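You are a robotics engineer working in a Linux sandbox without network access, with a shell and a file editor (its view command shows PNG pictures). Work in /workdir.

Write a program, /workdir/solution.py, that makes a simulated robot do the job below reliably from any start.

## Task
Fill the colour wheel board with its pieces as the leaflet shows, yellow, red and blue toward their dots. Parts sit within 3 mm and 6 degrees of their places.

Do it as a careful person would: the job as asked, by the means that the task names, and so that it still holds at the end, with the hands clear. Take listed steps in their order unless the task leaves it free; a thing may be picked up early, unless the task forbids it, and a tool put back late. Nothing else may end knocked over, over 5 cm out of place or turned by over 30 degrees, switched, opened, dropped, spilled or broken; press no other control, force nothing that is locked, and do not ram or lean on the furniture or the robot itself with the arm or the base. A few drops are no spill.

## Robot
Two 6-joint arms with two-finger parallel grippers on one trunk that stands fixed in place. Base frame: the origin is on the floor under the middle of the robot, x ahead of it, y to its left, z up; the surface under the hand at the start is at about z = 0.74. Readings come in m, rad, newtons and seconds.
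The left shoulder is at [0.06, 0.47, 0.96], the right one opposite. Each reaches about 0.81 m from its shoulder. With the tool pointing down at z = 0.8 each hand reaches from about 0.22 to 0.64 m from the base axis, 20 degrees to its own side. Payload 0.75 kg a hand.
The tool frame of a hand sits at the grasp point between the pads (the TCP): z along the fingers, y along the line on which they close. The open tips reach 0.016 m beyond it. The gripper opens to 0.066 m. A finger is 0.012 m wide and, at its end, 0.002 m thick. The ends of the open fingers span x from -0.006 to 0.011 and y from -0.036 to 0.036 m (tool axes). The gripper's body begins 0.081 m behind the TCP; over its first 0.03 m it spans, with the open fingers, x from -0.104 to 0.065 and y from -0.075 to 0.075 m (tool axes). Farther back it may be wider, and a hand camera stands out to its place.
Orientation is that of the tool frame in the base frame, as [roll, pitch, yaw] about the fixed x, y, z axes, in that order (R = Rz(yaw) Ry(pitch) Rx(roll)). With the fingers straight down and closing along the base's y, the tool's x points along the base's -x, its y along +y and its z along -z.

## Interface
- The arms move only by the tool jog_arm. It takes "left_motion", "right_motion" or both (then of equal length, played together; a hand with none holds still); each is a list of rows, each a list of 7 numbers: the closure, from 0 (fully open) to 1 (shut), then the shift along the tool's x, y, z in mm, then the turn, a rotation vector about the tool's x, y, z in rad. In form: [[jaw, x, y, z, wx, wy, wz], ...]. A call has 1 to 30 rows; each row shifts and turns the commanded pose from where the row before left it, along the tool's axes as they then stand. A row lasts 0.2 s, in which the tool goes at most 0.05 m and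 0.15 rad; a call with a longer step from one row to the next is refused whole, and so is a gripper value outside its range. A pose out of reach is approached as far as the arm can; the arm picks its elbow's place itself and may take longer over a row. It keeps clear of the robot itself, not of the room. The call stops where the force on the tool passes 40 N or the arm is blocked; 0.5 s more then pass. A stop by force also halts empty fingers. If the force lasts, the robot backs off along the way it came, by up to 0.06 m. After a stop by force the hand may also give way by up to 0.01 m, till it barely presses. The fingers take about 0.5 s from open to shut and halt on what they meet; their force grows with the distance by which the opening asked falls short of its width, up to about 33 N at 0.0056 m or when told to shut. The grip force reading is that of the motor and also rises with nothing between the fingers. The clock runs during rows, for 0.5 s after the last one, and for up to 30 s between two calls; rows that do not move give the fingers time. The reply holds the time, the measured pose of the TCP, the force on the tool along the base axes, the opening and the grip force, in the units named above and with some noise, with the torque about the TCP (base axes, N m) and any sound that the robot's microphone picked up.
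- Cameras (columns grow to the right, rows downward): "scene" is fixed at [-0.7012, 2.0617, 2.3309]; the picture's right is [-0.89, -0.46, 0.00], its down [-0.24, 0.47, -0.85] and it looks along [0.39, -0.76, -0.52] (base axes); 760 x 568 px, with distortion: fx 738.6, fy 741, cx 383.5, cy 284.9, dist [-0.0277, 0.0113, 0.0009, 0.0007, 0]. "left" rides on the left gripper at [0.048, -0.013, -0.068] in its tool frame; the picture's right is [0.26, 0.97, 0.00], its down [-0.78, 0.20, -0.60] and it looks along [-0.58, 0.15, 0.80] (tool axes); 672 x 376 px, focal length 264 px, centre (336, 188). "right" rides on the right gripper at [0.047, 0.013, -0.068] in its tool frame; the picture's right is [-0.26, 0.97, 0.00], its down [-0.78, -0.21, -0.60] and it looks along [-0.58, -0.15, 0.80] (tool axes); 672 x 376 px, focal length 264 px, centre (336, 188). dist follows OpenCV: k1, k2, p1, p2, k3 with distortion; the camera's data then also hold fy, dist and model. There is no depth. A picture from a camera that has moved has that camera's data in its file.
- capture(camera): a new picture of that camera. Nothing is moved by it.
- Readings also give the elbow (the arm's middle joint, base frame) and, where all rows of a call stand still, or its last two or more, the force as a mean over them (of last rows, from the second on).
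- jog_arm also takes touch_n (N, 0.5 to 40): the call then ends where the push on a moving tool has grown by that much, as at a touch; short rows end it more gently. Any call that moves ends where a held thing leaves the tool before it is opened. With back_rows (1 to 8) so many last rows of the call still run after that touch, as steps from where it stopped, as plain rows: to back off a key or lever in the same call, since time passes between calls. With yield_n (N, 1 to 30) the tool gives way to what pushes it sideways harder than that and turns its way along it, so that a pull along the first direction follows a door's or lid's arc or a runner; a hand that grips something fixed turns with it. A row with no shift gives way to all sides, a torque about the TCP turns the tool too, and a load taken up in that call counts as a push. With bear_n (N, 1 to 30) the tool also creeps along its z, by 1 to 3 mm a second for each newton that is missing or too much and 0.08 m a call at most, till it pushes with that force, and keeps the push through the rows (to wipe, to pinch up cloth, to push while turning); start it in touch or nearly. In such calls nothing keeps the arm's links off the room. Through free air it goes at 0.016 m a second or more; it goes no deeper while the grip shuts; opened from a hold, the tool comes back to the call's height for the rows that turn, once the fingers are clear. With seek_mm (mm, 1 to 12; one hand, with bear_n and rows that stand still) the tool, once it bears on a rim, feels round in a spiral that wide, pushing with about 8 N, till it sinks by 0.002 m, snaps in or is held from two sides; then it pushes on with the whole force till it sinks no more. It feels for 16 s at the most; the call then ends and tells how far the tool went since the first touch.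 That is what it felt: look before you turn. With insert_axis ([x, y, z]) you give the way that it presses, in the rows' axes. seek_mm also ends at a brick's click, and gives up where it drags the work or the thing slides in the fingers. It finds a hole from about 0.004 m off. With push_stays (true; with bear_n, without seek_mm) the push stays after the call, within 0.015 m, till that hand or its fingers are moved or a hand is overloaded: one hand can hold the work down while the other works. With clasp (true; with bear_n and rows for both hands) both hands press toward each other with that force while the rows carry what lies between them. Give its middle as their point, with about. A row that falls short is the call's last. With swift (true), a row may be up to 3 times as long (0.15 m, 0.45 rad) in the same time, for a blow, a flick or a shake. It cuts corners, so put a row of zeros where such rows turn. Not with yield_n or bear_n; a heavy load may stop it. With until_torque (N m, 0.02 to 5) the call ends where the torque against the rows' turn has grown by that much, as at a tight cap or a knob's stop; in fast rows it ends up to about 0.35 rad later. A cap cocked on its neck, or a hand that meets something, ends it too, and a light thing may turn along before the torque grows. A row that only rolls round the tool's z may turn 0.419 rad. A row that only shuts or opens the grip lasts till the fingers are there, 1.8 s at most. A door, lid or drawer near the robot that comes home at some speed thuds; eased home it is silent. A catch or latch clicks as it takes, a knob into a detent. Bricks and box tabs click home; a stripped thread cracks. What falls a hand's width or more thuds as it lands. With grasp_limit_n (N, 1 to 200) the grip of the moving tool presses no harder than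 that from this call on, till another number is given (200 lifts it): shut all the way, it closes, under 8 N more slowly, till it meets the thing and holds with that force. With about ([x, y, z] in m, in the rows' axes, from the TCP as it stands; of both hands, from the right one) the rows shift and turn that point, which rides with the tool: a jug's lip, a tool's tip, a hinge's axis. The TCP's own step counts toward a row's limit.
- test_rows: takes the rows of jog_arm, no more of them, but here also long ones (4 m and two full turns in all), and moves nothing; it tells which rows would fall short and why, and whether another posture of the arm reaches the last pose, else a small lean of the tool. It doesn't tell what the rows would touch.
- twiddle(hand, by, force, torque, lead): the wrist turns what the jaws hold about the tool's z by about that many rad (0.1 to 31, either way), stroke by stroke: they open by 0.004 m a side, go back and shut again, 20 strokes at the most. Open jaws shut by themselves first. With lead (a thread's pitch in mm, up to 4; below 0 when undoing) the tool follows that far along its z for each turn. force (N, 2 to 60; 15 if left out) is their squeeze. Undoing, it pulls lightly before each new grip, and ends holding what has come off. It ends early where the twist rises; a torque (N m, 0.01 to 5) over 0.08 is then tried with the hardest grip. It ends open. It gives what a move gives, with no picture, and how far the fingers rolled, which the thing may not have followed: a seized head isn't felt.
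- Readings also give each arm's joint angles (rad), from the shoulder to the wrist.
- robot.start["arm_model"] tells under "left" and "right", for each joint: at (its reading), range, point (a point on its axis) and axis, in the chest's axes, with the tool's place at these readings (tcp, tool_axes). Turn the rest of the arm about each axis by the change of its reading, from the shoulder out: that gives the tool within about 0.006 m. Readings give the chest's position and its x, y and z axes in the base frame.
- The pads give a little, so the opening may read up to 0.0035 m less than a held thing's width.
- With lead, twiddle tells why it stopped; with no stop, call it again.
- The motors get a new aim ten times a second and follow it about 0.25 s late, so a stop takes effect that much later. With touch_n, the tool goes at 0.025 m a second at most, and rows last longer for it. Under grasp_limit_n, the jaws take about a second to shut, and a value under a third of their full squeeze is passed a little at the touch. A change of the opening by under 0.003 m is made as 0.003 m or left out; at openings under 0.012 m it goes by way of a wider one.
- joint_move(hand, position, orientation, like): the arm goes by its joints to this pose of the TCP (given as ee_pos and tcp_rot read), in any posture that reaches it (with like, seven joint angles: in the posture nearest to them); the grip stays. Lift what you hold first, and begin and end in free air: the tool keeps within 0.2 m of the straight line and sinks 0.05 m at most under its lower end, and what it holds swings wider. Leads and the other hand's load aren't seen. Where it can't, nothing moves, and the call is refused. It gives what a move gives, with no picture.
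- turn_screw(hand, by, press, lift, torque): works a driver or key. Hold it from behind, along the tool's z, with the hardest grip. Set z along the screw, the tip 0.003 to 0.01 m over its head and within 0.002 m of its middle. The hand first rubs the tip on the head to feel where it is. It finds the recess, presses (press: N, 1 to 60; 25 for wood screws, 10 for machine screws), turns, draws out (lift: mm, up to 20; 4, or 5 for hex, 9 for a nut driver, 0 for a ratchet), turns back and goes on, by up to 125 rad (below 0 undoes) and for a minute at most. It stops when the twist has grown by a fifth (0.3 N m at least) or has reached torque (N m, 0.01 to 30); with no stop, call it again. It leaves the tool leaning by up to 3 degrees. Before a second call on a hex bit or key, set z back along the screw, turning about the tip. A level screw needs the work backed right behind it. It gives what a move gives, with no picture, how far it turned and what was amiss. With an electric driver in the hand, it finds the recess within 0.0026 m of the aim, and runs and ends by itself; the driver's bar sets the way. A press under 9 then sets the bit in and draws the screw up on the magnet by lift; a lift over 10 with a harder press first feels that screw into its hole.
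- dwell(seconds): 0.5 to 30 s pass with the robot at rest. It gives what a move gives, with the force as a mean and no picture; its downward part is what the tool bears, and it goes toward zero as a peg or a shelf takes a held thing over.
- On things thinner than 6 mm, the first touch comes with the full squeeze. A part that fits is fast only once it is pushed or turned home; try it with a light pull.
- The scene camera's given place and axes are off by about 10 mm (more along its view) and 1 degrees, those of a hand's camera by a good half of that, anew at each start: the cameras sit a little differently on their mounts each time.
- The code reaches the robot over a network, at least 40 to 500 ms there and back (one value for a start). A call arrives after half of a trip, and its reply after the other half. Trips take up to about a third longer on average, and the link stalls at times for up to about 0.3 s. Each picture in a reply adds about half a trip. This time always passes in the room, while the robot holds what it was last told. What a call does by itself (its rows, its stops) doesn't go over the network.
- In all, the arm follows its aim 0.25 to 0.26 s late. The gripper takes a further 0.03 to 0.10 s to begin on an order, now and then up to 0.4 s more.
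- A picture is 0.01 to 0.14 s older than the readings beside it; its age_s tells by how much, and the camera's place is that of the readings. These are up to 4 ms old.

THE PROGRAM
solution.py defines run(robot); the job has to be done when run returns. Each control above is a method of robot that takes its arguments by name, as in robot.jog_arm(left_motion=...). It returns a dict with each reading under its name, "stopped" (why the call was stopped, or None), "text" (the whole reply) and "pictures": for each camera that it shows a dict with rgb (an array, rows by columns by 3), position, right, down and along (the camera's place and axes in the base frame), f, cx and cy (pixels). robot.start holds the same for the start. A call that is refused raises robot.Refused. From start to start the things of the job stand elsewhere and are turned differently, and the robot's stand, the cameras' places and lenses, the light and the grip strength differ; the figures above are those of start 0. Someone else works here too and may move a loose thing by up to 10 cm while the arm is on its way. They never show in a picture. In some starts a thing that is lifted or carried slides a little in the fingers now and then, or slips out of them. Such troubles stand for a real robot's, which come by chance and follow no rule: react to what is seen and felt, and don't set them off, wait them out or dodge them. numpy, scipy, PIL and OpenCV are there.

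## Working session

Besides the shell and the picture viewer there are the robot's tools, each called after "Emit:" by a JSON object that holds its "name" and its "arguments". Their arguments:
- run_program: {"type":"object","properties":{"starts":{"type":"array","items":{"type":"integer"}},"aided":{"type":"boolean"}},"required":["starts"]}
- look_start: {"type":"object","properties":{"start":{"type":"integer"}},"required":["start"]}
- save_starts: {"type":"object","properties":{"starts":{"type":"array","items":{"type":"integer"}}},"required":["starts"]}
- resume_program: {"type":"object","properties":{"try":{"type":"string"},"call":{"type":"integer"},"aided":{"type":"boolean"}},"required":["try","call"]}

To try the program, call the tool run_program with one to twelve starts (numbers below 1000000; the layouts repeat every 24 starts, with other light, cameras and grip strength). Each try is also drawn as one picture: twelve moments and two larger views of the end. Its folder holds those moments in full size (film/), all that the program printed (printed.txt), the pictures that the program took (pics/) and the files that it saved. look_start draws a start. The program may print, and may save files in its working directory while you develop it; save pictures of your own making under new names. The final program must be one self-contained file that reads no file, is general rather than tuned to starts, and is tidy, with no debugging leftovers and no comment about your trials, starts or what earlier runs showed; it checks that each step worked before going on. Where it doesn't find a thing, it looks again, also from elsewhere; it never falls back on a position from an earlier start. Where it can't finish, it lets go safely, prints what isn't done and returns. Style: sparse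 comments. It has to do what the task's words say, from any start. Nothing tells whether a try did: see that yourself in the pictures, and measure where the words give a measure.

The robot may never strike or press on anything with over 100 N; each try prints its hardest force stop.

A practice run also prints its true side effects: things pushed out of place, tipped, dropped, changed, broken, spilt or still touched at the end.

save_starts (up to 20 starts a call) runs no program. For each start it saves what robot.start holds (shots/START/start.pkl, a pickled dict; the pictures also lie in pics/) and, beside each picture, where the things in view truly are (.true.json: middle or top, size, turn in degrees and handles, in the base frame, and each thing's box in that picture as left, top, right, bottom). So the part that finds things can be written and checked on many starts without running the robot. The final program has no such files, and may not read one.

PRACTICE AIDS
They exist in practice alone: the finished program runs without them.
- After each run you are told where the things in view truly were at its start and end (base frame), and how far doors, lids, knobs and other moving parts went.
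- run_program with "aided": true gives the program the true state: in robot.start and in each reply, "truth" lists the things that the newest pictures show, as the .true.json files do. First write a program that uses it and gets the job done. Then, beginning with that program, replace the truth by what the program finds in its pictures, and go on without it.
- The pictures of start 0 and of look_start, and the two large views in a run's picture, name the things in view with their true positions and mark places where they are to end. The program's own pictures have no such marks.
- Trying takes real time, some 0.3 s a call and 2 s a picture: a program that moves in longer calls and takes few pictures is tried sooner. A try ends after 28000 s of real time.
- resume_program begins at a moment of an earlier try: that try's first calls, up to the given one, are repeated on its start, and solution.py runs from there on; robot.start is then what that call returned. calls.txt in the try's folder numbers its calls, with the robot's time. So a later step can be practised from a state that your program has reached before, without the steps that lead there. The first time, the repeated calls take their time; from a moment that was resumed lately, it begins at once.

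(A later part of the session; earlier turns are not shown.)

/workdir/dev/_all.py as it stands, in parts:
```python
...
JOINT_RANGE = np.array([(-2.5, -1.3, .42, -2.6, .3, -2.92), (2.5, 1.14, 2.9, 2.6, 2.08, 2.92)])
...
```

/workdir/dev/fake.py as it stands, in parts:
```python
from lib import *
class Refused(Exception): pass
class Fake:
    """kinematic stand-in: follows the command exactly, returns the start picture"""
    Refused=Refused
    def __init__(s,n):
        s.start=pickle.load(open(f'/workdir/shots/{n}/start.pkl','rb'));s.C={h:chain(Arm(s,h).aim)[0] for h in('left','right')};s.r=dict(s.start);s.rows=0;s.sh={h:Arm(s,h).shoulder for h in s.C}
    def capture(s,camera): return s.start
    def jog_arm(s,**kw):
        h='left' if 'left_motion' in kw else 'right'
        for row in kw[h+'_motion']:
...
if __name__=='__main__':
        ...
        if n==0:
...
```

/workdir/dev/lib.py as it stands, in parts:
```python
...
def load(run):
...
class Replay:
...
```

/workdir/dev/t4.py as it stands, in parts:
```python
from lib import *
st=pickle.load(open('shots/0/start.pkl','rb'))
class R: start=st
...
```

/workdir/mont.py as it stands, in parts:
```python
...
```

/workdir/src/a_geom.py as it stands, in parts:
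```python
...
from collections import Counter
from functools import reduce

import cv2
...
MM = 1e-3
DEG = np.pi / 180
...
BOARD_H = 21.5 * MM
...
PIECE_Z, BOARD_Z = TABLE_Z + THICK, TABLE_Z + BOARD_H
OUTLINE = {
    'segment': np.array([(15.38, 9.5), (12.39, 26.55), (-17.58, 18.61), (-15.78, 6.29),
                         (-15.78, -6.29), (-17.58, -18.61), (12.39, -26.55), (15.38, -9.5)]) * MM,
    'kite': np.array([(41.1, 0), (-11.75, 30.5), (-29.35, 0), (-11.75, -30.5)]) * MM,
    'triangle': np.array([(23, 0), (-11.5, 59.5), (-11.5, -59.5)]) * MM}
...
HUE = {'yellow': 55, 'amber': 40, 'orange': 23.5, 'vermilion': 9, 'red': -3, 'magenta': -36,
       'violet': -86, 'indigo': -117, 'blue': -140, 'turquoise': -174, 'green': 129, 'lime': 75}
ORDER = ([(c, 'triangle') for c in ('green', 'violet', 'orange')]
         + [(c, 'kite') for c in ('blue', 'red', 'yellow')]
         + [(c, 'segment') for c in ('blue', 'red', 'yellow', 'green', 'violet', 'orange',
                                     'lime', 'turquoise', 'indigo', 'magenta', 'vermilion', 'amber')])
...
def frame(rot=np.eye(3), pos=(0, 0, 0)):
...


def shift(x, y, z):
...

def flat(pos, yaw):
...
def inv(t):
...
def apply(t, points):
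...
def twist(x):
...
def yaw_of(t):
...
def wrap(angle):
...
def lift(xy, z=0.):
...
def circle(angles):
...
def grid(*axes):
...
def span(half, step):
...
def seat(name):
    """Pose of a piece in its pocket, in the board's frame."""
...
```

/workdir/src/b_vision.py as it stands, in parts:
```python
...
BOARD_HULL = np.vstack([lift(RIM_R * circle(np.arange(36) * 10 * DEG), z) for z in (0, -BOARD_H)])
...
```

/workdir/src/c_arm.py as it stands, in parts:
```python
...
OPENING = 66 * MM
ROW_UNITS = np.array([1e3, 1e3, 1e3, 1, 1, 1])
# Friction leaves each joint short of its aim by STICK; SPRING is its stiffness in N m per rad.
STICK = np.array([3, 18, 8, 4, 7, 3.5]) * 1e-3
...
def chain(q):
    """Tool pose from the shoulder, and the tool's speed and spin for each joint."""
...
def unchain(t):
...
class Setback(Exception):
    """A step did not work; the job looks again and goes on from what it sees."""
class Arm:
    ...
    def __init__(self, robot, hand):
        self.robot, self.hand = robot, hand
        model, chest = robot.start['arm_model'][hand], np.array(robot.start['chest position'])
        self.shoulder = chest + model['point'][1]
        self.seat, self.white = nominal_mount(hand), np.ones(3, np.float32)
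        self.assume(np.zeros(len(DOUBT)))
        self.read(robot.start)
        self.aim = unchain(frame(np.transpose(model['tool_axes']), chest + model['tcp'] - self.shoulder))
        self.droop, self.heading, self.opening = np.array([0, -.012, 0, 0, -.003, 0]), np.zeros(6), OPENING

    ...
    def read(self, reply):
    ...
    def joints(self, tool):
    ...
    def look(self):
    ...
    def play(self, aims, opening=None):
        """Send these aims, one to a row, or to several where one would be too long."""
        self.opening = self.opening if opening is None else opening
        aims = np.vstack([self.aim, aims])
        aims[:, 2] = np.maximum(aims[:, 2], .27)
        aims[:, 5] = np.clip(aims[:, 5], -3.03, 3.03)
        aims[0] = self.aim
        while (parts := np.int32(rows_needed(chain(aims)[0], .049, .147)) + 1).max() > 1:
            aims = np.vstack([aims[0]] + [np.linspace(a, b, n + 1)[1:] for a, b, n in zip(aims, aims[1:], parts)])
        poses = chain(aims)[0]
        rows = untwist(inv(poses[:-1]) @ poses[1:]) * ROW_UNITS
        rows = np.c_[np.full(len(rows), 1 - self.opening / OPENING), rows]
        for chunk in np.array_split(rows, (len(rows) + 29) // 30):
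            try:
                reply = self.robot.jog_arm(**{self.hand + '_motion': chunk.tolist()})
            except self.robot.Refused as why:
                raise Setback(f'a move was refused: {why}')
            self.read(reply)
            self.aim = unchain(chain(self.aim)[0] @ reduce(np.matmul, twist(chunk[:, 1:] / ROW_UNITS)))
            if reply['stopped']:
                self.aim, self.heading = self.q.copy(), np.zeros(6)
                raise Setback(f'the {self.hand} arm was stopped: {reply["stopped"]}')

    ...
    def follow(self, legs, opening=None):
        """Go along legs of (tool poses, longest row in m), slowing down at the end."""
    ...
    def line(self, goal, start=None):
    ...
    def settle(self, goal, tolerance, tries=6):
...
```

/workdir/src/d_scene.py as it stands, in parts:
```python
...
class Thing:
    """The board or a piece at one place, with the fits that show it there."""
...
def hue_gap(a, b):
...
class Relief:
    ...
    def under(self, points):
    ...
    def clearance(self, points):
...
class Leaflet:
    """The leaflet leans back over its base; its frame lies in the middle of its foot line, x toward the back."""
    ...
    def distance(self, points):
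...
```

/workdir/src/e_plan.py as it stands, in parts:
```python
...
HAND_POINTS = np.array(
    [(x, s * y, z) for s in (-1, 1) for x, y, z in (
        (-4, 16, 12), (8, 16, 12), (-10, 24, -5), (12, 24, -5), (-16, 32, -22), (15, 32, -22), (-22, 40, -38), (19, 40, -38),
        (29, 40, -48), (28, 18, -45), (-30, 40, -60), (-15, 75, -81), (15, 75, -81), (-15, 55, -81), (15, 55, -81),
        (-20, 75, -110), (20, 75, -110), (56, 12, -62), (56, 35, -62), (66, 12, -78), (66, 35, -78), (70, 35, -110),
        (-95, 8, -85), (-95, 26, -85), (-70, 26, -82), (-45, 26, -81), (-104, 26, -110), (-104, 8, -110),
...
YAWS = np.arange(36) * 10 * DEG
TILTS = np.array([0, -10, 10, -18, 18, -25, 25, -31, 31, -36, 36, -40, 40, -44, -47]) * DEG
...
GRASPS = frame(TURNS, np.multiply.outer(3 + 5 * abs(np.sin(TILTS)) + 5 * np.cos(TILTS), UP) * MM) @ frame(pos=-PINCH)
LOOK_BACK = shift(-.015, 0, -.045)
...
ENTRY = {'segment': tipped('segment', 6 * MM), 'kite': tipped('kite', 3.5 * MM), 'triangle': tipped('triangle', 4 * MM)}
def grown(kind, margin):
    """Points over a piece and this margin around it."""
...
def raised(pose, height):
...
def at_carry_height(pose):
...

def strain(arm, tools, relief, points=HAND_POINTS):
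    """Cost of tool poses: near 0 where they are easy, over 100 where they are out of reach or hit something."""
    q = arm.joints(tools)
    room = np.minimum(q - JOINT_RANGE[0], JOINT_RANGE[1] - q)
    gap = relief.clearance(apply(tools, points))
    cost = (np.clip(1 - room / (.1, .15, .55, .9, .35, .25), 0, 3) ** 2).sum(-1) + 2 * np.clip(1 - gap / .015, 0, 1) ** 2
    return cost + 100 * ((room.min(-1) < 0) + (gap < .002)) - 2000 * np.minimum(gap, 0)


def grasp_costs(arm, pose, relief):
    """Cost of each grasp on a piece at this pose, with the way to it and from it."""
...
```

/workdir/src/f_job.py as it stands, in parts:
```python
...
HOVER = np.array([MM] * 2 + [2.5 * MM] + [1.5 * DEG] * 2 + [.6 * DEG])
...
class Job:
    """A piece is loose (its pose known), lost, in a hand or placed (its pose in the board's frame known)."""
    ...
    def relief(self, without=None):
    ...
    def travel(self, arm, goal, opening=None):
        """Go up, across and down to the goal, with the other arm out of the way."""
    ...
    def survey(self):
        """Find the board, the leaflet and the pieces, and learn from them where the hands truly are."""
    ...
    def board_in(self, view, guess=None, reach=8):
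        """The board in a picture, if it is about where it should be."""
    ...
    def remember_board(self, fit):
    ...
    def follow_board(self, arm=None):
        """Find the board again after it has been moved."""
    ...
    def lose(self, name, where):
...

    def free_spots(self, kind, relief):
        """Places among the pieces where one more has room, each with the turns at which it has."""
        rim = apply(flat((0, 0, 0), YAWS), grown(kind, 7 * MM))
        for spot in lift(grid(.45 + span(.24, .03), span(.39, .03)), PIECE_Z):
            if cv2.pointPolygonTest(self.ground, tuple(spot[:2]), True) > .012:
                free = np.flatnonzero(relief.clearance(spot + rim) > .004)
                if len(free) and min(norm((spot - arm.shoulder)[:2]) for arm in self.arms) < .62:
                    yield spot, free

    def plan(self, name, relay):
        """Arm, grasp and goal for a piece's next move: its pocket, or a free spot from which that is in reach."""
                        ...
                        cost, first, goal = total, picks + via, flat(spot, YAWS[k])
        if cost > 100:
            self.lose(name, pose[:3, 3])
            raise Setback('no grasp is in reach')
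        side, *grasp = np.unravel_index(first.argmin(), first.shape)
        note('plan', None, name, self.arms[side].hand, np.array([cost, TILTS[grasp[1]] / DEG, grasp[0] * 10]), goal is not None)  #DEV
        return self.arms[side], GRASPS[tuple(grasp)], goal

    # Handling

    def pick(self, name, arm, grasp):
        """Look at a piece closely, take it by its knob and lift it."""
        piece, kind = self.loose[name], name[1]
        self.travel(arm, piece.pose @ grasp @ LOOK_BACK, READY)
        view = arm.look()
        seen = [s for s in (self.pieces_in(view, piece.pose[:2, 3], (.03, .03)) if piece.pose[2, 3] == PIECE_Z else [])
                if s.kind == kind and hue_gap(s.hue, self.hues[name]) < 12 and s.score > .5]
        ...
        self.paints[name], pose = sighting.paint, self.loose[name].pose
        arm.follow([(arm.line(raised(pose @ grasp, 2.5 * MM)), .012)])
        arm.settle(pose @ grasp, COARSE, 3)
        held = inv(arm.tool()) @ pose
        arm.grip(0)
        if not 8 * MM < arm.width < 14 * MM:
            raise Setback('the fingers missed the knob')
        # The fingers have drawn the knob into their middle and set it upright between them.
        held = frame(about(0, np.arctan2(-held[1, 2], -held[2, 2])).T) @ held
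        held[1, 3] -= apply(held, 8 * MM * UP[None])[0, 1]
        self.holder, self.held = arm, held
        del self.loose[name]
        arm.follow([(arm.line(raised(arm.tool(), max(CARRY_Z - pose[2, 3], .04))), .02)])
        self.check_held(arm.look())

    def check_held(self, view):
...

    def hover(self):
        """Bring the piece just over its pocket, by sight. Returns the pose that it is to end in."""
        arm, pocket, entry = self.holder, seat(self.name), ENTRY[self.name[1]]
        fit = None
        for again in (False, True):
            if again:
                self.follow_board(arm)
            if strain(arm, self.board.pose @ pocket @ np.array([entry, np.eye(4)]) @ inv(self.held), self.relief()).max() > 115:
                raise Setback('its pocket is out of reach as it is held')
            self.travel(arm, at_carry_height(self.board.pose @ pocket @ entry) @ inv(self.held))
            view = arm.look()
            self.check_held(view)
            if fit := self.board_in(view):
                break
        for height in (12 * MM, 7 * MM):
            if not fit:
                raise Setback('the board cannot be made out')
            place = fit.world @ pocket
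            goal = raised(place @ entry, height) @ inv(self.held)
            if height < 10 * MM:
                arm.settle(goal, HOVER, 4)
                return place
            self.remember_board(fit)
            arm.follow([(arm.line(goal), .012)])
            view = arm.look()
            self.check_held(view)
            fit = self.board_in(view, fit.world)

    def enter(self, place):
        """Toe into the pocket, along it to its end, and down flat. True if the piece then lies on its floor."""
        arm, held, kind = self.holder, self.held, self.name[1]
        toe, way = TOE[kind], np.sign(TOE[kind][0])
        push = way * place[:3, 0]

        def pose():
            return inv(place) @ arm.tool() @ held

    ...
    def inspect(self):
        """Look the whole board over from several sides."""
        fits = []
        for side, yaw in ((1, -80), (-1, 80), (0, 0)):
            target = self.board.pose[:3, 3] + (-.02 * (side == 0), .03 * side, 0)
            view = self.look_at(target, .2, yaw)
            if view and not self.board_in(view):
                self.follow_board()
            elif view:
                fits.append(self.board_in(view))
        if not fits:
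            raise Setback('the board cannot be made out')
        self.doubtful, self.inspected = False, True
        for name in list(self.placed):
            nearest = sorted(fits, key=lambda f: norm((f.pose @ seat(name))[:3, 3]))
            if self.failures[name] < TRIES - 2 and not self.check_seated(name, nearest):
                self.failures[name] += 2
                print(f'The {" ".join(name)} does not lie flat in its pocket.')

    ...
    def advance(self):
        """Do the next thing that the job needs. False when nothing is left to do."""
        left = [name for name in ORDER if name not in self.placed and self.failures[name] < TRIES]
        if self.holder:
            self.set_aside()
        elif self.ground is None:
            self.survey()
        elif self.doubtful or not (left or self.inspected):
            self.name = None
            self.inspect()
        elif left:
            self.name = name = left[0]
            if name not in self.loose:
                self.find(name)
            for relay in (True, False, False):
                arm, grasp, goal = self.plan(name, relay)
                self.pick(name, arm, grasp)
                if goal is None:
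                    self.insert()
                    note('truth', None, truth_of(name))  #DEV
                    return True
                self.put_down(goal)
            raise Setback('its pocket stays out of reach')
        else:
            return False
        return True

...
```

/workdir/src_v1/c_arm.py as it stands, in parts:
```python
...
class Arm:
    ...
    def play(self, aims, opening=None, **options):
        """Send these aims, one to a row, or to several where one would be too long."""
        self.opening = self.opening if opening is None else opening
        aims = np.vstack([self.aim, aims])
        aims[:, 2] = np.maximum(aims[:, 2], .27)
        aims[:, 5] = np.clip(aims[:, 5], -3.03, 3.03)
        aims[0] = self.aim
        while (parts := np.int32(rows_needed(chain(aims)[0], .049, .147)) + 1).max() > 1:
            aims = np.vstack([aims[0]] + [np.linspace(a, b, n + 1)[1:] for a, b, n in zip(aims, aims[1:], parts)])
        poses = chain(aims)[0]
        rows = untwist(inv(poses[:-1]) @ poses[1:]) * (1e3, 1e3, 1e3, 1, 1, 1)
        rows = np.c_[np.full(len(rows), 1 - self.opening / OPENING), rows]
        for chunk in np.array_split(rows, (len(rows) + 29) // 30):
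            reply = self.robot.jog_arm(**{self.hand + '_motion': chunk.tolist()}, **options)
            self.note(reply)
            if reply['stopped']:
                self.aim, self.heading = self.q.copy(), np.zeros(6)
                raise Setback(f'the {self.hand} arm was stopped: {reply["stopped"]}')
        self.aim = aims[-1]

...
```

```bash
cd /workdir && python - <<'EOF'
import pickle
st=pickle.load(open('shots/0/start.pkl','rb')); print(st['arm_model']['left']['range'])
s=open('src/a_geom.py').read().replace("from functools import reduce\n",""); open('src/a_geom.py','w').write(s)
p='src/c_arm.py'; s=open(p).read()
s=s.replace("        for chunk in np.array_split(rows, (len(rows) + 29) // 30):\n","        for chunk in np.array_split(np.arange(len(rows)), (len(rows) + 29) // 30):\n")
s=s.replace("chunk.tolist()}","rows[chunk].tolist()}")
s=s.replace("unchain(chain(self.aim)[0] @ reduce(np.matmul, twist(chunk[:, 1:] / ROW_UNITS)))","aims[chunk[-1] + 1]")
s=s.replace("ROW_UNITS = np.array([1e3, 1e3, 1e3, 1, 1, 1])\n","").replace("* ROW_UNITS","* (1e3, 1e3, 1e3, 1, 1, 1)")
open(p,'w').write(s)
p='src/e_plan.py'; s=open(p).read()
s=s.replace("def strain(arm, tools, relief, points=HAND_POINTS):","def strain(arm, tools, relief, lenient=False):")
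s=s.replace("    gap = relief.clearance(apply(tools, points))\n","    gap = relief.clearance(apply(tools, HAND_POINTS))\n")
s=s.replace("((room.min(-1) < 0) + (gap < .002))","((room.min(-1) < -.05 * lenient) + (gap < .002 - .005 * lenient))")
open(p,'w').write(s)
p='src/f_job.py'; s=open(p).read()
s=s.replace("-held[2, 2])).T) @ held","-held[2, 2]))) @ held")
a=s.index("    def hover(self):"); b=s.index("    def enter(self")
s=s[:a]+'''    def over_pocket(self):
        """Carry the piece to well above its pocket. Returns the fit of the board from there."""
        arm, place = self.holder, self.board.pose @ seat(self.name)
        entry = place @ ENTRY[self.name[1]]
        if strain(arm, np.array([entry, place]) @ inv(self.held), self.relief(), True).max() > 100:
            raise Setback('its pocket is out of reach as it is held')
        self.travel(arm, at_carry_height(entry) @ inv(self.held))
        view = arm.look()
        self.check_held(view)
        return self.board_in(view)

    def hover(self):
        """Bring the piece just over its pocket, by sight. Returns the pose that it is to end in."""
        arm, pocket, entry = self.holder, seat(self.name), ENTRY[self.name[1]]
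        fit = self.over_pocket()
        if not fit:
            self.follow_board(arm)
            fit = self.over_pocket()
        if fit:
            self.remember_board(fit)
            arm.follow([(arm.line(raised(fit.world @ pocket @ entry, 13 * MM) @ inv(self.held)), .012)])
            view = arm.look()
            self.check_held(view)
            fit = self.board_in(view, fit.world)
        if not fit:
            raise Setback('the board cannot be made out')
        arm.settle(raised(fit.world @ pocket @ entry, 7.5 * MM) @ inv(self.held), HOVER, 4)
        return fit.world @ pocket

'''+s[b:]
s=s.replace('''            if view and not self.board_in(view):
                self.follow_board()
            elif view:
                fits.append(self.board_in(view))
''','''            if view and (fit := self.board_in(view)):
                fits.append(fit)
            elif view and not fits:
                self.follow_board()
''')
open(p,'w').write(s)
EOF
cat > dev/t12.py <<'EOF'
from lib import *
import lib
last={}
def note(tag,fit=None,*a): last[tag]=a
lib.note=note
for run in sys.argv[1:]:
    t=time.time();f=Replay(run);j=Job(f);j.survey();t1=time.time()
    E=np.array([np.r_[(p.pose[:2,3]-f.truth[' '.join(n)]['centre'][:2])*1000,wrap(yaw_of(p.pose)-(f.truth[' '.join(n)]['yaw']+90)*DEG)/DEG,hue_gap(p.hue,HUE[n[0]])] for n,p in j.loose.items() if n[1]=='segment'])
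    print(run,round(t1-t),last['survey'][:3],'max',abs(E-E.mean(0)*(1,1,1,0)).max(0),'minw',round(min(p.weight for p in j.loose.values()),2));o=[]
    for n in ORDER:
        t=time.time();a,g,goal=j.plan(n,True);w=last['plan'][2];s=f'{a.hand[0]}{w[1]:.0f}/{w[0]:.1f}'
        if goal is not None:
            j.loose[n].pose=goal;a,g,goal=j.plan(n,False);w=last['plan'][2];s+=f'>{a.hand[0]}{w[1]:.0f}/{w[0]:.1f}'
        o.append(s);j.placed[n]=Thing(n[1],seat(n));del j.loose[n]
    print('  ',' '.join(o),flush=True)
EOF
export OMP_NUM_THREADS=1; (python dev/t12.py 011_start{0,3,5} > /tmp/a.txt 2>&1 & python dev/t12.py 011_start{12,17,22} > /tmp/b.txt 2>&1; wait); cat /tmp/a.txt /tmp/b.txt
```

```text
[[-3.05433, 3.05433], [-1.81514, 1.22173], [0.0, 0.0], [0.03491, 3.10669], [-3.05433, 3.05433], [-1.8326, 2.19911], [-3.05433, 3.05433]]
011_start0 38 (18, 0, 11) max [1.57 1.37 1.06 2.47] minw 1.61
   r-10/0.4 r0/0.2 r0/0.2 l10/2.9>r10/0.7 l0/2.7>r10/0.7 l0/2.6>r10/0.6 r0/0.2 r0/0.3 l0/2.5>r-10/0.4 r-18/1.0 r10/0.5 r-25/2.2 r-18/1.0 l-18/1.0 l-18/1.0 r0/0.2 r10/0.4 l0/2.2>r0/0.2
011_start3 40 (18, 0, 10) max [4.03 2.11 1.26 4.99] minw 1.87
   r-31/2.6 r10/0.6 r10/0.5 l25/2.7 l10/3.0>r-10/0.5 l-18/4.3>r-25/1.7 r-18/1.2 r0/0.2 l0/4.9>r-31/2.9 r0/3.8>l-25/1.8 r0/0.2 l0/2.4>r-10/0.4 l-36/4.4 l-18/1.0 l-18/1.0 r0/0.3 r18/1.1 l0/3.4>r-18/1.4
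011_start5 37 (18, 0, 10) max [2.52 2.03 1.3  1.64] minw 1.34
Traceback (most recent call last):
  File "/workdir/dev/t12.py", line 11, in <module>
    t=time.time();a,g,goal=j.plan(n,True);w=last['plan'][2];s=f'{a.hand[0]}{w[1]:.0f}/{w[0]:.1f}'
                           ~~~~~~^^^^^^^^
  File "/workdir/dev/_all.py", line 1311, in plan
    raise Setback('no grasp is in reach')
lib.Setback: no grasp is in reach
011_start12 39 (18, 0, 10) max [11.89  6.17  1.18  4.83] minw 1.68
   r18/4.7>l-25/2.2 r31/3.2 r0/4.4>r-25/2.4 l0/0.2 l10/0.8 l-18/1.3 l31/3.7 r-18/1.0 l-25/2.4 r-18/4.7>l-25/2.2 r-18/1.0 l31/3.9 l18/1.5 l0/0.3 l0/0.4 r-18/1.0 r-18/1.0 l-36/4.9
011_start17 34 (18, 0, 11) max [2.25 1.12 1.01 2.7 ] minw 1.28
   r10/2.3>l0/0.2 r-25/1.9 r25/2.2 l0/0.5 l0/0.2 l0/0.4 l-31/2.7 r-18/1.0 l10/0.6 r10/2.3>l0/0.2 r-18/1.7 l-18/1.0 l0/0.2 l10/0.5 l0/0.2 l0/0.2 r-18/1.0 l18/1.0
011_start22 34 (18, 0, 10) max [7.49 2.89 1.65 4.01] minw 0.88
   r-31/2.8 r-10/0.4 r-10/0.4 l10/0.5 l0/0.2 l0/0.2 r25/2.2 r0/0.2 l-10/0.4 r0/2.3>l0/0.2 l0/0.2 l-18/1.3 l0/0.2 l10/1.1 l0/0.2 r0/0.2 r0/0.2 l-18/1.0
```

```bash
cd /workdir && cat > dev/t13.py <<'EOF'
from lib import *
import lib
f=Replay('011_start5');j=Job(f);j.survey();print(j.board.pose[:3,3],j.leaflet.pose[:3,3])
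for n in ORDER:
    relief=j.relief(n);pocket=j.board.pose@seat(n)
    a=np.array([grasp_costs(arm,pocket,relief) for arm in j.arms]);b=np.array([strain(arm,pocket@ENTRY[n[1]]@GRASPS,relief) for arm in j.arms])
    p=np.array([grasp_costs(arm,j.loose[n].pose,relief) for arm in j.arms])
    m=np.maximum(a,b);k=np.unravel_index(m.argmin(),m.shape)
    print(n,j.loose[n].pose[:2,3],np.round([p.min(),a.min(),b.min(),m.min(),(m+p).min()],1),(m<100).sum(),k[0],k[1]*10,TILTS[k[2]]/DEG)
    j.placed[n]=Thing(n[1],seat(n));del j.loose[n]
EOF
OMP_NUM_THREADS=1 python dev/t13.py
```

```text
[0.5  0.05 0.76] [0.64 0.   0.74]
('green', 'triangle') [ 0.52 -0.12] [  0.1   0.3   0.    0.3 107.8] 188 0 260 -10.0
('violet', 'triangle') [ 0.65 -0.25] [  0.3   0.2   0.    0.2 108.5] 350 0 340 0.0
('orange', 'triangle') [ 0.6  -0.37] [  0.    0.8   0.    0.9 107.5] 120 1 110 -25.0
('blue', 'kite') [0.37 0.16] [0.  0.3 0.  0.3 0.4] 243 0 270 -10.0
('red', 'kite') [0.54 0.45] [0.  0.5 0.  0.5 0.7] 187 0 90 -18.0
('yellow', 'kite') [0.73 0.27] [2.  0.6 0.  0.8 3.8] 95 0 170 25.0
('blue', 'segment') [0.35 0.02] [0.  0.2 0.  0.2 0.2] 332 0 80 0.0
('red', 'segment') [ 0.45 -0.29] [0.  0.3 0.  0.3 0.4] 261 1 10 10.0
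('yellow', 'segment') [0.6  0.24] [0.1 1.2 0.1 1.2 3.3] 32 0 320 -31.0
('green', 'segment') [ 0.41 -0.1 ] [  0.    0.3   0.    0.3 107.6] 186 0 270 -10.0
('violet', 'segment') [ 0.42 -0.4 ] [0.  0.2 0.  0.2 0.7] 395 0 0 0.0
('orange', 'segment') [0.46 0.27] [0.  0.7 0.  0.7 3.1] 81 1 100 -25.0
('lime', 'segment') [0.35 0.26] [0.  0.6 0.1 0.6 1. ] 88 0 290 -18.0
('turquoise', 'segment') [0.55 0.35] [0.  0.2 0.  0.2 0.2] 281 0 0 0.0
('indigo', 'segment') [0.44 0.34] [0.  0.2 0.  0.2 0.2] 388 0 20 0.0
('magenta', 'segment') [ 0.34 -0.1 ] [0.  0.3 0.  0.3 0.7] 356 0 60 -10.0
('vermilion', 'segment') [ 0.39 -0.2 ] [0.  0.3 0.  0.5 0.7] 159 1 100 -18.0
('amber', 'segment') [0.37 0.44] [0.1 1.8 0.4 1.9 3.1] 23 1 70 -36.0
```

```bash
cd /workdir && cat > dev/t14.py <<'EOF'
from lib import *
import lib
f=Replay('011_start5');j=Job(f);j.survey()
im=np.full((700,1200,3),255,np.uint8); P=lambda p: np.int32(np.stack([600-p[...,1]*1000,850-p[...,0]*1000],-1))
cv2.polylines(im,[P(j.ground[:,0])],True,(200,200,200))
cv2.circle(im,tuple(P(j.board.pose[:3,3]).tolist()),126,(0,0,0))
for n,p in j.loose.items(): cv2.polylines(im,[P(apply(p.pose,lift(OUTLINE[n[1]])))],True,(0,0,0)); cv2.putText(im,n[0],tuple(P(p.pose[:3,3]).tolist()),0,.4,(0,0,0))
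n=ORDER[0]; relief=j.relief(n)
for spot,free in j.free_spots(n[1],relief):
    c=[grasp_costs(arm,frame(pos=spot),relief).min() for arm in j.arms]
    cv2.circle(im,tuple(P(spot).tolist()),5,(0,160,0) if max(c)<100 else (0,0,255),-1)
cv2.imwrite('v/s.png',im)
for n in ORDER:
    try: a,g,goal=j.plan(n,True); print(n,goal is not None and goal[:2,3])
    except Setback as e: print(n,e)
    j.placed[n]=Thing(n[1],seat(n));j.loose.pop(n,0)
    if n[1]=='kite': break
EOF
OMP_NUM_THREADS=1 python dev/t14.py
```

```text
('green', 'triangle') no grasp is in reach
('violet', 'triangle') [0.33 0.09]
('orange', 'triangle') [ 0.39 -0.3 ]
('blue', 'kite') False
```

View /workdir/v/s.png

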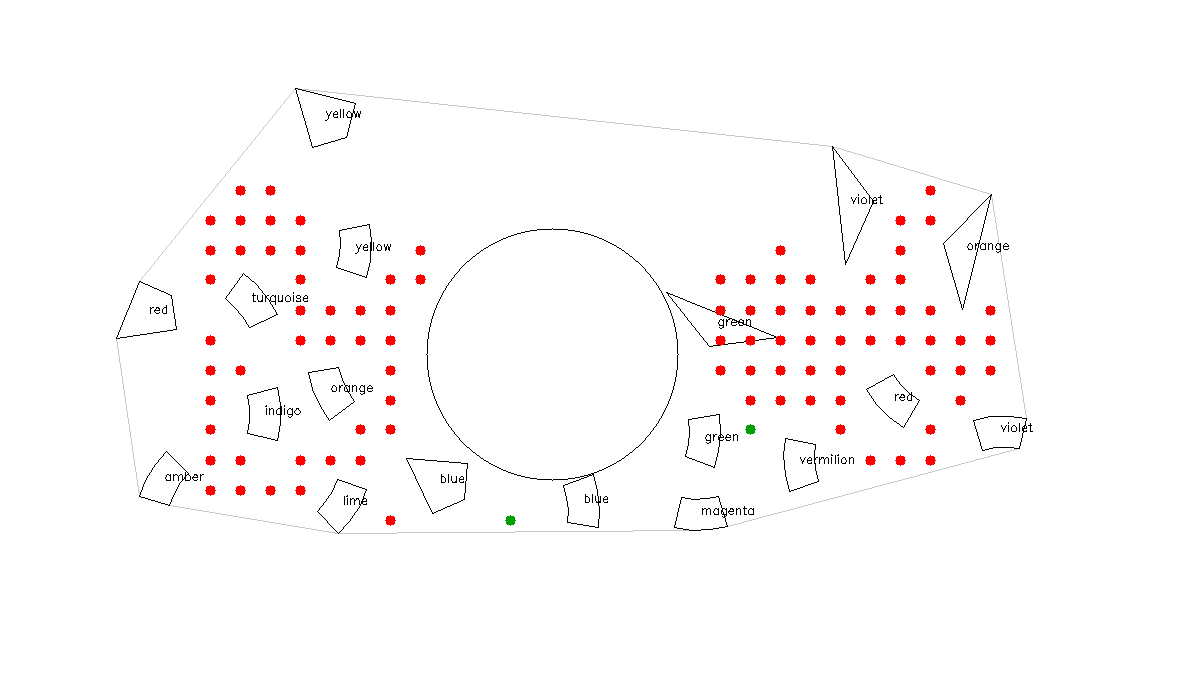

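```bash
cd /workdir && python - <<'EOF'
p='src/f_job.py'; s=open(p).read()
a=s.index("    def free_spots"); b=s.index("    # Handling")
s=s[:a]+'''    def free_spots(self, kind, relief, step=.03):
        """Places among the pieces where one more has room, each with the turns at which it has."""
        rim = apply(flat((0, 0, 0), YAWS), grown(kind, 6 * MM))
        for spot in lift(grid(.45 + span(.24, step), span(.39, step)), PIECE_Z):
            if cv2.pointPolygonTest(self.ground, tuple(spot[:2]), True) > .008:
                free = np.flatnonzero(relief.clearance(spot + rim) > .004)
                if len(free) and min(norm((spot - arm.shoulder)[:2]) for arm in self.arms) < .62:
                    yield spot, free

    def relays(self, kind, relief, puts, step):
        """For each grasp, the least cost of getting the piece home, and where to lay it down first."""
        goals, costs = [None], [np.full(puts.shape, np.inf)]
        for spot, free in self.free_spots(kind, relief, step):
            here = np.float32([grasp_costs(arm, frame(pos=spot), relief) for arm in self.arms])
            goals += [flat(spot, YAWS[k]) for k in free]
            costs += [np.roll(here, -k, 1) for k in free]
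        costs, onward = np.float32(costs), np.float32(puts)
        for _ in range(3):
            through = costs + (costs + onward).min((1, 2, 3), keepdims=True) + 2
            through[0] = puts
            onward = through.min(0)
        return onward, np.array(goals + [None], object)[through.argmin(0)]

    def plan(self, name, fussy):
        """Arm, grasp and goal for a piece's next move: its pocket (None), or a free spot on the way there."""
        relief, pose, pocket = self.relief(name), self.loose[name].pose, self.board.pose @ seat(name)
        # After a setback another grasp is preferred.
        whim = min(self.failures[name], 2) * np.random.default_rng(self.failures[name]).random((2, len(YAWS), 1))
        picks = np.array([grasp_costs(arm, pose, relief) for arm in self.arms]) + whim
        puts = np.array([np.maximum(grasp_costs(arm, pocket, relief), strain(arm, pocket @ ENTRY[name[1]] @ GRASPS, relief))
                         for arm in self.arms]) + .5 * (TILTS / (25 * DEG)) ** 2
        onward, goals = puts, np.full(puts.shape, None)
        for step, bearable in ((.03, puts.min() + 3 if fussy else 50), (.015, 50)):
            if (picks + onward).min() > bearable:
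                onward, goals = self.relays(name[1], relief, puts, step)
        best = np.unravel_index((picks + onward).argmin(), picks.shape)
        note('plan', None, name, self.arms[best[0]].hand, np.array([(picks + onward).min(), TILTS[best[2]] / DEG, best[1] * 10]), goals[best] is not None)  #DEV
        if picks[best] + onward[best] > 100:
            self.lose(name, pose[:3, 3])
            raise Setback('no grasp is in reach')
        return self.arms[best[0]], GRASPS[best[1:]], goals[best]

'''+s[b:]
s=s.replace('''            for relay in (True, False, False):
                arm, grasp, goal = self.plan(name, relay)
''','''            for moves in range(5):
                arm, grasp, goal = self.plan(name, moves == 0)
''')
open(p,'w').write(s)
EOF
cat > dev/p3.py <<'EOF'
from fake import *
import lib
last={}
def note(tag,fit=None,*a): last[tag]=a
lib.note=note
B=pickle.load(open('dev/g1.pkl','rb'))
CEN={'segment':-1.1,'kite':5.85,'triangle':5.75}
for n in map(int,sys.argv[1:]):
    f=Fake(n);j=Job(f);j.board=Thing('board',flat(lift(B[n][:2,3],BOARD_Z),0));j.leaflet=Leaflet(flat(j.board.pose[:3,3]+(.135,-.015,-BOARD_H),0),.04)
    for p in glob.glob(f'shots/{n}/pics/*.true.json'):
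        for t in json.load(open(p))['things']:
            nm=tuple(t['name'].split())
            if nm in ORDER: j.loose[nm]=Thing(nm[1],flat(lift(t['centre'][:2],PIECE_Z),(t['yaw']+90)*DEG)@shift(-CEN[nm[1]]*MM,0,0))
    j.ground=cv2.convexHull(np.float32(np.vstack([apply(p.pose,lift(OUTLINE[p.kind])) for p in j.loose.values()]+[apply(j.board.pose,BOARD_HULL)])[:,:2]))
    o=[];t=time.time();k=len(j.loose);worst=0
    for nm in ORDER:
        if nm in j.loose:
            try:
                for m in range(5):
                    a,g,goal=j.plan(nm,m==0);w=last['plan'][2];worst=max(worst,abs(w[1]))
                    if goal is None: break
                    j.loose[nm].pose=goal
                o.append(str(m))
            except Setback as e: o.append(f'[{nm}]')
        j.placed[nm]=Thing(nm[1],seat(nm));j.loose.pop(nm,0)
    print(n,k,j.board.pose[:2,3],''.join(o),round(worst),round(time.time()-t),flush=True)
EOF
export OMP_NUM_THREADS=1; (python dev/p3.py $(seq 0 11) > /tmp/a.txt 2>&1 & python dev/p3.py $(seq 12 23) > /tmp/b.txt 2>&1; wait); cat /tmp/a.txt /tmp/b.txt
```

```text
0 16 [ 0.44 -0.11] 01110[('red', 'segment')]1000000001 25 19
1 16 [ 0.49 -0.04] 0000001101000001 36 9
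2 16 [0.5  0.01] 0000[('blue', 'segment')]01101000001 36 23
3 16 [ 0.51 -0.04] 0011001101000000 36 13
4 16 [0.48 0.05] 0000000101000000 31 4
5 16 [0.49 0.05] 100[('yellow', 'kite')]001100000000 36 15
6 16 [0.55 0.06] 010010110100001[('amber', 'segment')] 40 25
7 16 [ 0.53 -0.07] 0011001100[('lime', 'segment')]00001 36 19
8 16 [0.44 0.03] 0000100100000000 25 5
9 16 [0.49 0.02] 0001101100000001 36 12
10 16 [ 0.45 -0.  ] 0000000101100001 31 12
11 16 [ 0.48 -0.06] 0010000001000000 40 8
12 16 [0.5  0.02] 0000100101000001 36 12
13 16 [0.5  0.06] 0000100100000000 36 4
14 16 [ 0.55 -0.03] 0001100[('yellow', 'segment')]101100[('vermilion', 'segment')]1 44 41
15 16 [0.49 0.05] 1000100100000000 36 8
16 16 [0.52 0.07] 1000100100000000 36 8
17 16 [0.45 0.09] 0000000100000000 31 3
18 16 [ 0.52 -0.01] 0[('orange', 'triangle')]00100[('yellow', 'segment')]01000001 31 30
19 16 [0.5  0.05] 0000101100000001 36 11
20 16 [0.45 0.01] 0001000101000000 36 7
21 16 [ 0.55 -0.01] 000010[('yellow', 'segment')]101000001 44 20
22 16 [0.38 0.05] 0000000100[('lime', 'segment')]00000 25 13
23 16 [ 0.42 -0.09] 001100[('yellow', 'segment')]001000001 36 20
```

```bash
cd /workdir && sed -i "s/except Setback as e: o.append(f'\[{nm}\]')/except Setback as e: o.append(why(j,nm,pose))/; s/            try:/            pose=j.loose[nm].pose\n            try:/" dev/p3.py && python - <<'EOF'
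p='/workdir/dev/p3.py'; s=open(p).read()
s=s.replace("for n in map","""def why(j,n,pose):
    relief=j.relief(n);pocket=j.board.pose@seat(n)
    a=np.array([grasp_costs(arm,pocket,relief) for arm in j.arms]);b=np.array([strain(arm,pocket@ENTRY[n[1]]@GRASPS,relief) for arm in j.arms])
    p=np.array([grasp_costs(arm,pose,relief) for arm in j.arms])
    return f' [{n} {(pose-j.board.pose)[:2,3]} pick {p.min():.0f} seat {a.min():.0f} entry {b.min():.0f} both {np.maximum(a,b).min():.0f}] '
for n in map""")
open(p,'w').write(s)
EOF
export OMP_NUM_THREADS=1; (python dev/p3.py 0 2 5 6 7 > /tmp/a.txt 2>&1 & python dev/p3.py 14 18 22 23 21 > /tmp/b.txt 2>&1; wait); cat /tmp/a.txt /tmp/b.txt
```

```text
0 16 [ 0.44 -0.11] 01110 [('red', 'segment') [ 0.19 -0.27] pick 121 seat 0 entry 0 both 0] 1000000001 25 20
2 16 [0.5  0.01] 0000 [('blue', 'segment') [ 0.19 -0.28] pick 105 seat 0 entry 0 both 0] 01101000001 36 24
5 16 [0.49 0.05] 100 [('yellow', 'kite') [0.24 0.23] pick 155 seat 1 entry 0 both 1] 001100000000 36 16
6 16 [0.55 0.06] 010010110100001 [('amber', 'segment') [-0.15 -0.03] pick 0 seat 104 entry 102 both 106]  40 26
7 16 [ 0.53 -0.07] 0011001100 [('lime', 'segment') [-0.12  0.43] pick 0 seat 3 entry 1 both 102] 00001 36 20
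14 16 [ 0.55 -0.03] 0001100 [('yellow', 'segment') [-0.16  0.48] pick 0 seat 4 entry 2 both 104] 101100 [('vermilion', 'segment') [-0.09 -0.1 ] pick 103 seat 0 entry 0 both 0] 1 44 40
18 16 [ 0.52 -0.01] 0 [('orange', 'triangle') [ 0.07 -0.11] pick 113 seat 1 entry 0 both 1] 00100 [('yellow', 'segment') [-0.    0.42] pick 0 seat 3 entry 1 both 102] 01000001 31 31
22 16 [0.38 0.05] 0000000100 [('lime', 'segment') [-0.09  0.09] pick 104 seat 0 entry 0 both 0] 00000 25 15
23 16 [ 0.42 -0.09] 001100 [('yellow', 'segment') [-0.06  0.12] pick 104 seat 0 entry 0 both 0] 001000001 36 21
21 16 [ 0.55 -0.01] 000010 [('yellow', 'segment') [-0.09  0.41] pick 0 seat 105 entry 103 both 106] 101000001 44 21
```

```bash
cd /workdir && cat > dev/p4.py <<'EOF'
from fake import *
f=Fake(0);j=Job(f)
for bx,by in((.53,0),(.54,0),(.55,0),(.55,-.03),(.55,.06)):
  for name in (('yellow','segment'),('lime','segment'),('amber','segment')):
    j.board=Thing('board',flat((bx,by,BOARD_Z),0));j.leaflet=Leaflet(flat(j.board.pose[:3,3]+(.135,-.015,-BOARD_H),0))
    j.placed={n:Thing(n[1],seat(n)) for n in ORDER[:ORDER.index(name)]};relief=j.relief();pocket=j.board.pose@seat(name)
    best=None
    for arm in j.arms:
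        T=np.array([pocket@GRASPS,pocket@GRASPS@LOOK_BACK,at_carry_height(pocket)@GRASPS,pocket@ENTRY['segment']@GRASPS])
        q=arm.joints(T);room=np.minimum(q-JOINT_RANGE[0],JOINT_RANGE[1]-q).min(-1)
        P=apply(T,HAND_POINTS);g=np.minimum(P[...,2]-relief.under(P),relief.leaflet.distance(P)-.008)
        m=np.minimum(room*.05,g.min(-1)).min(0);k=np.unravel_index(m.argmax(),m.shape)
        if best is None or m[k]>best[0]: best=(m[k],arm.hand,k[0]*10,round(TILTS[k[1]]/DEG),room[:,k[0],k[1]],g[:,k[0],k[1]].min(-1)*1e3,HAND_POINTS[g[3][k].argmin()]*1e3)
    print(bx,by,name[0],*best[1:])
EOF
OMP_NUM_THREADS=1 python dev/p4.py
```

```text
0.53 0 yellow right 40 -44 [-0.06  0.14  0.03 -0.03] [ 8.75 48.54 59.25  1.2 ] [ 56.  12. -62.]
0.53 0 lime left 300 -40 [0.1  0.18 0.19 0.12] [ 9.   50.11 59.5  11.36] [  8. -16.  12.]
0.53 0 amber right 60 -40 [0.1  0.18 0.19 0.12] [ 9.   50.11 59.5  11.08] [ 56.  12. -62.]
0.54 0 yellow left 320 -47 [-0.07  0.09  0.02 -0.09] [ 4.92 47.22 55.42 -3.54] [ 56. -12. -62.]
0.54 0 lime left 310 -47 [0.09 0.12 0.18 0.08] [ 8.56 39.89 59.06  9.6 ] [ 28. -18. -45.]
0.54 0 amber right 70 -40 [0.07 0.19 0.16 0.07] [ 9.   50.11 59.5   9.26] [ 15.  32. -22.]
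0.55 0 yellow right 40 -47 [-0.14  0.09 -0.04 -0.06] [ 4.92 47.22 55.42 -3.54] [ 56.  12. -62.]
0.55 0 lime left 300 -44 [0.06 0.09 0.16 0.05] [ 8.75 41.99 59.25 11.15] [  8. -16.  12.]
0.55 0 amber right 60 -44 [0.06 0.09 0.16 0.05] [ 8.75 41.99 59.25  4.87] [ 56.  12. -62.]
0.55 -0.03 yellow right 30 -44 [-0.05  0.14  0.04  0.01] [ 8.75 48.54 59.25 -0.32] [ 66.  35. -78.]
0.55 -0.03 lime left 300 -47 [-0.01  0.08  0.09  0.01] [ 8.56 39.89 59.06 10.2 ] [ 19. -40. -38.]
0.55 -0.03 amber right 50 -44 [0.11 0.12 0.19 0.12] [ 8.75 41.99 59.25  6.05] [ 56. -12. -62.]
0.55 0.06 yellow left 330 -40 [0.02 0.18 0.1  0.02] [ 9.   50.11 59.5   7.27] [ 66. -35. -78.]
0.55 0.06 lime left 310 -36 [0.14 0.27 0.22 0.16] [ 9.23 46.85 59.73 11.74] [  8. -16.  12.]
0.55 0.06 amber left 0 -44 [-0.05  0.14  0.04 -0.05] [ 8.75 41.99 59.25 -1.11] [ 56. -35. -62.]
```

```bash
cd /workdir && cat > dev/p5.py <<'EOF'
from fake import *
B=pickle.load(open('dev/g1.pkl','rb'))
for n in range(24):
    f=Fake(n); o=None
    for p in glob.glob(f'shots/{n}/pics/*.true.json'):
        for t in json.load(open(p))['things']:
            if tuple(t['name'].split()) not in ORDER and 'board' in t['name']: o=t['centre']
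    y=B[n][:3,3]+(.094,0,0)
    print(n,np.round(B[n][:2,3]*1e3),o,np.round(f.sh['left']*1e3),np.round(f.sh['right']*1e3),round(min(norm((y-s)[:2]) for s in f.sh.values()),3))
EOF
OMP_NUM_THREADS=1 python dev/p5.py
```

```text
0 [ 443. -113.] None [ 60. 470. 960.] [  60. -470.  960.] 0.596
1 [487. -40.] None [ 60. 470. 960.] [  60. -470.  960.] 0.676
2 [500.  14.] None [ 60. 470. 960.] [  60. -470.  960.] 0.702
3 [511. -42.] None [ 60. 470. 960.] [  60. -470.  960.] 0.693
4 [482.  48.] None [ 60. 470. 960.] [  60. -470.  960.] 0.666
5 [494.  50.] None [ 60. 470. 960.] [  60. -470.  960.] 0.675
6 [550.  56.] None [ 60. 470. 960.] [  60. -470.  960.] 0.716
7 [534. -67.] None [ 60. 470. 960.] [  60. -470.  960.] 0.697
8 [443.  35.] None [ 60. 470. 960.] [  60. -470.  960.] 0.646
9 [493.  18.] None [ 60. 470. 960.] [  60. -470.  960.] 0.695
10 [455.  -3.] None [ 60. 470. 960.] [  60. -470.  960.] 0.676
11 [481. -56.] None [ 60. 470. 960.] [  60. -470.  960.] 0.661
12 [502.  20.] None [ 60. 470. 960.] [  60. -470.  960.] 0.699
13 [500.  56.] None [ 60. 470. 960.] [  60. -470.  960.] 0.676
14 [546. -28.] None [ 60. 470. 960.] [  60. -470.  960.] 0.729
15 [492.  50.] None [ 60. 470. 960.] [  60. -470.  960.] 0.673
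16 [522.  69.] None [ 60. 470. 960.] [  60. -470.  960.] 0.686
17 [451.  89.] None [ 60. 470. 960.] [  60. -470.  960.] 0.617
18 [520. -11.] None [ 60. 470. 960.] [  60. -470.  960.] 0.72
19 [500.  52.] None [ 60. 470. 960.] [  60. -470.  960.] 0.678
20 [449.   6.] None [ 60. 470. 960.] [  60. -470.  960.] 0.67
21 [546.  -8.] None [ 60. 470. 960.] [  60. -470.  960.] 0.741
22 [376.  54.] None [ 60. 470. 960.] [  60. -470.  960.] 0.584
23 [418. -93.] None [ 60. 470. 960.] [  60. -470.  960.] 0.589
```

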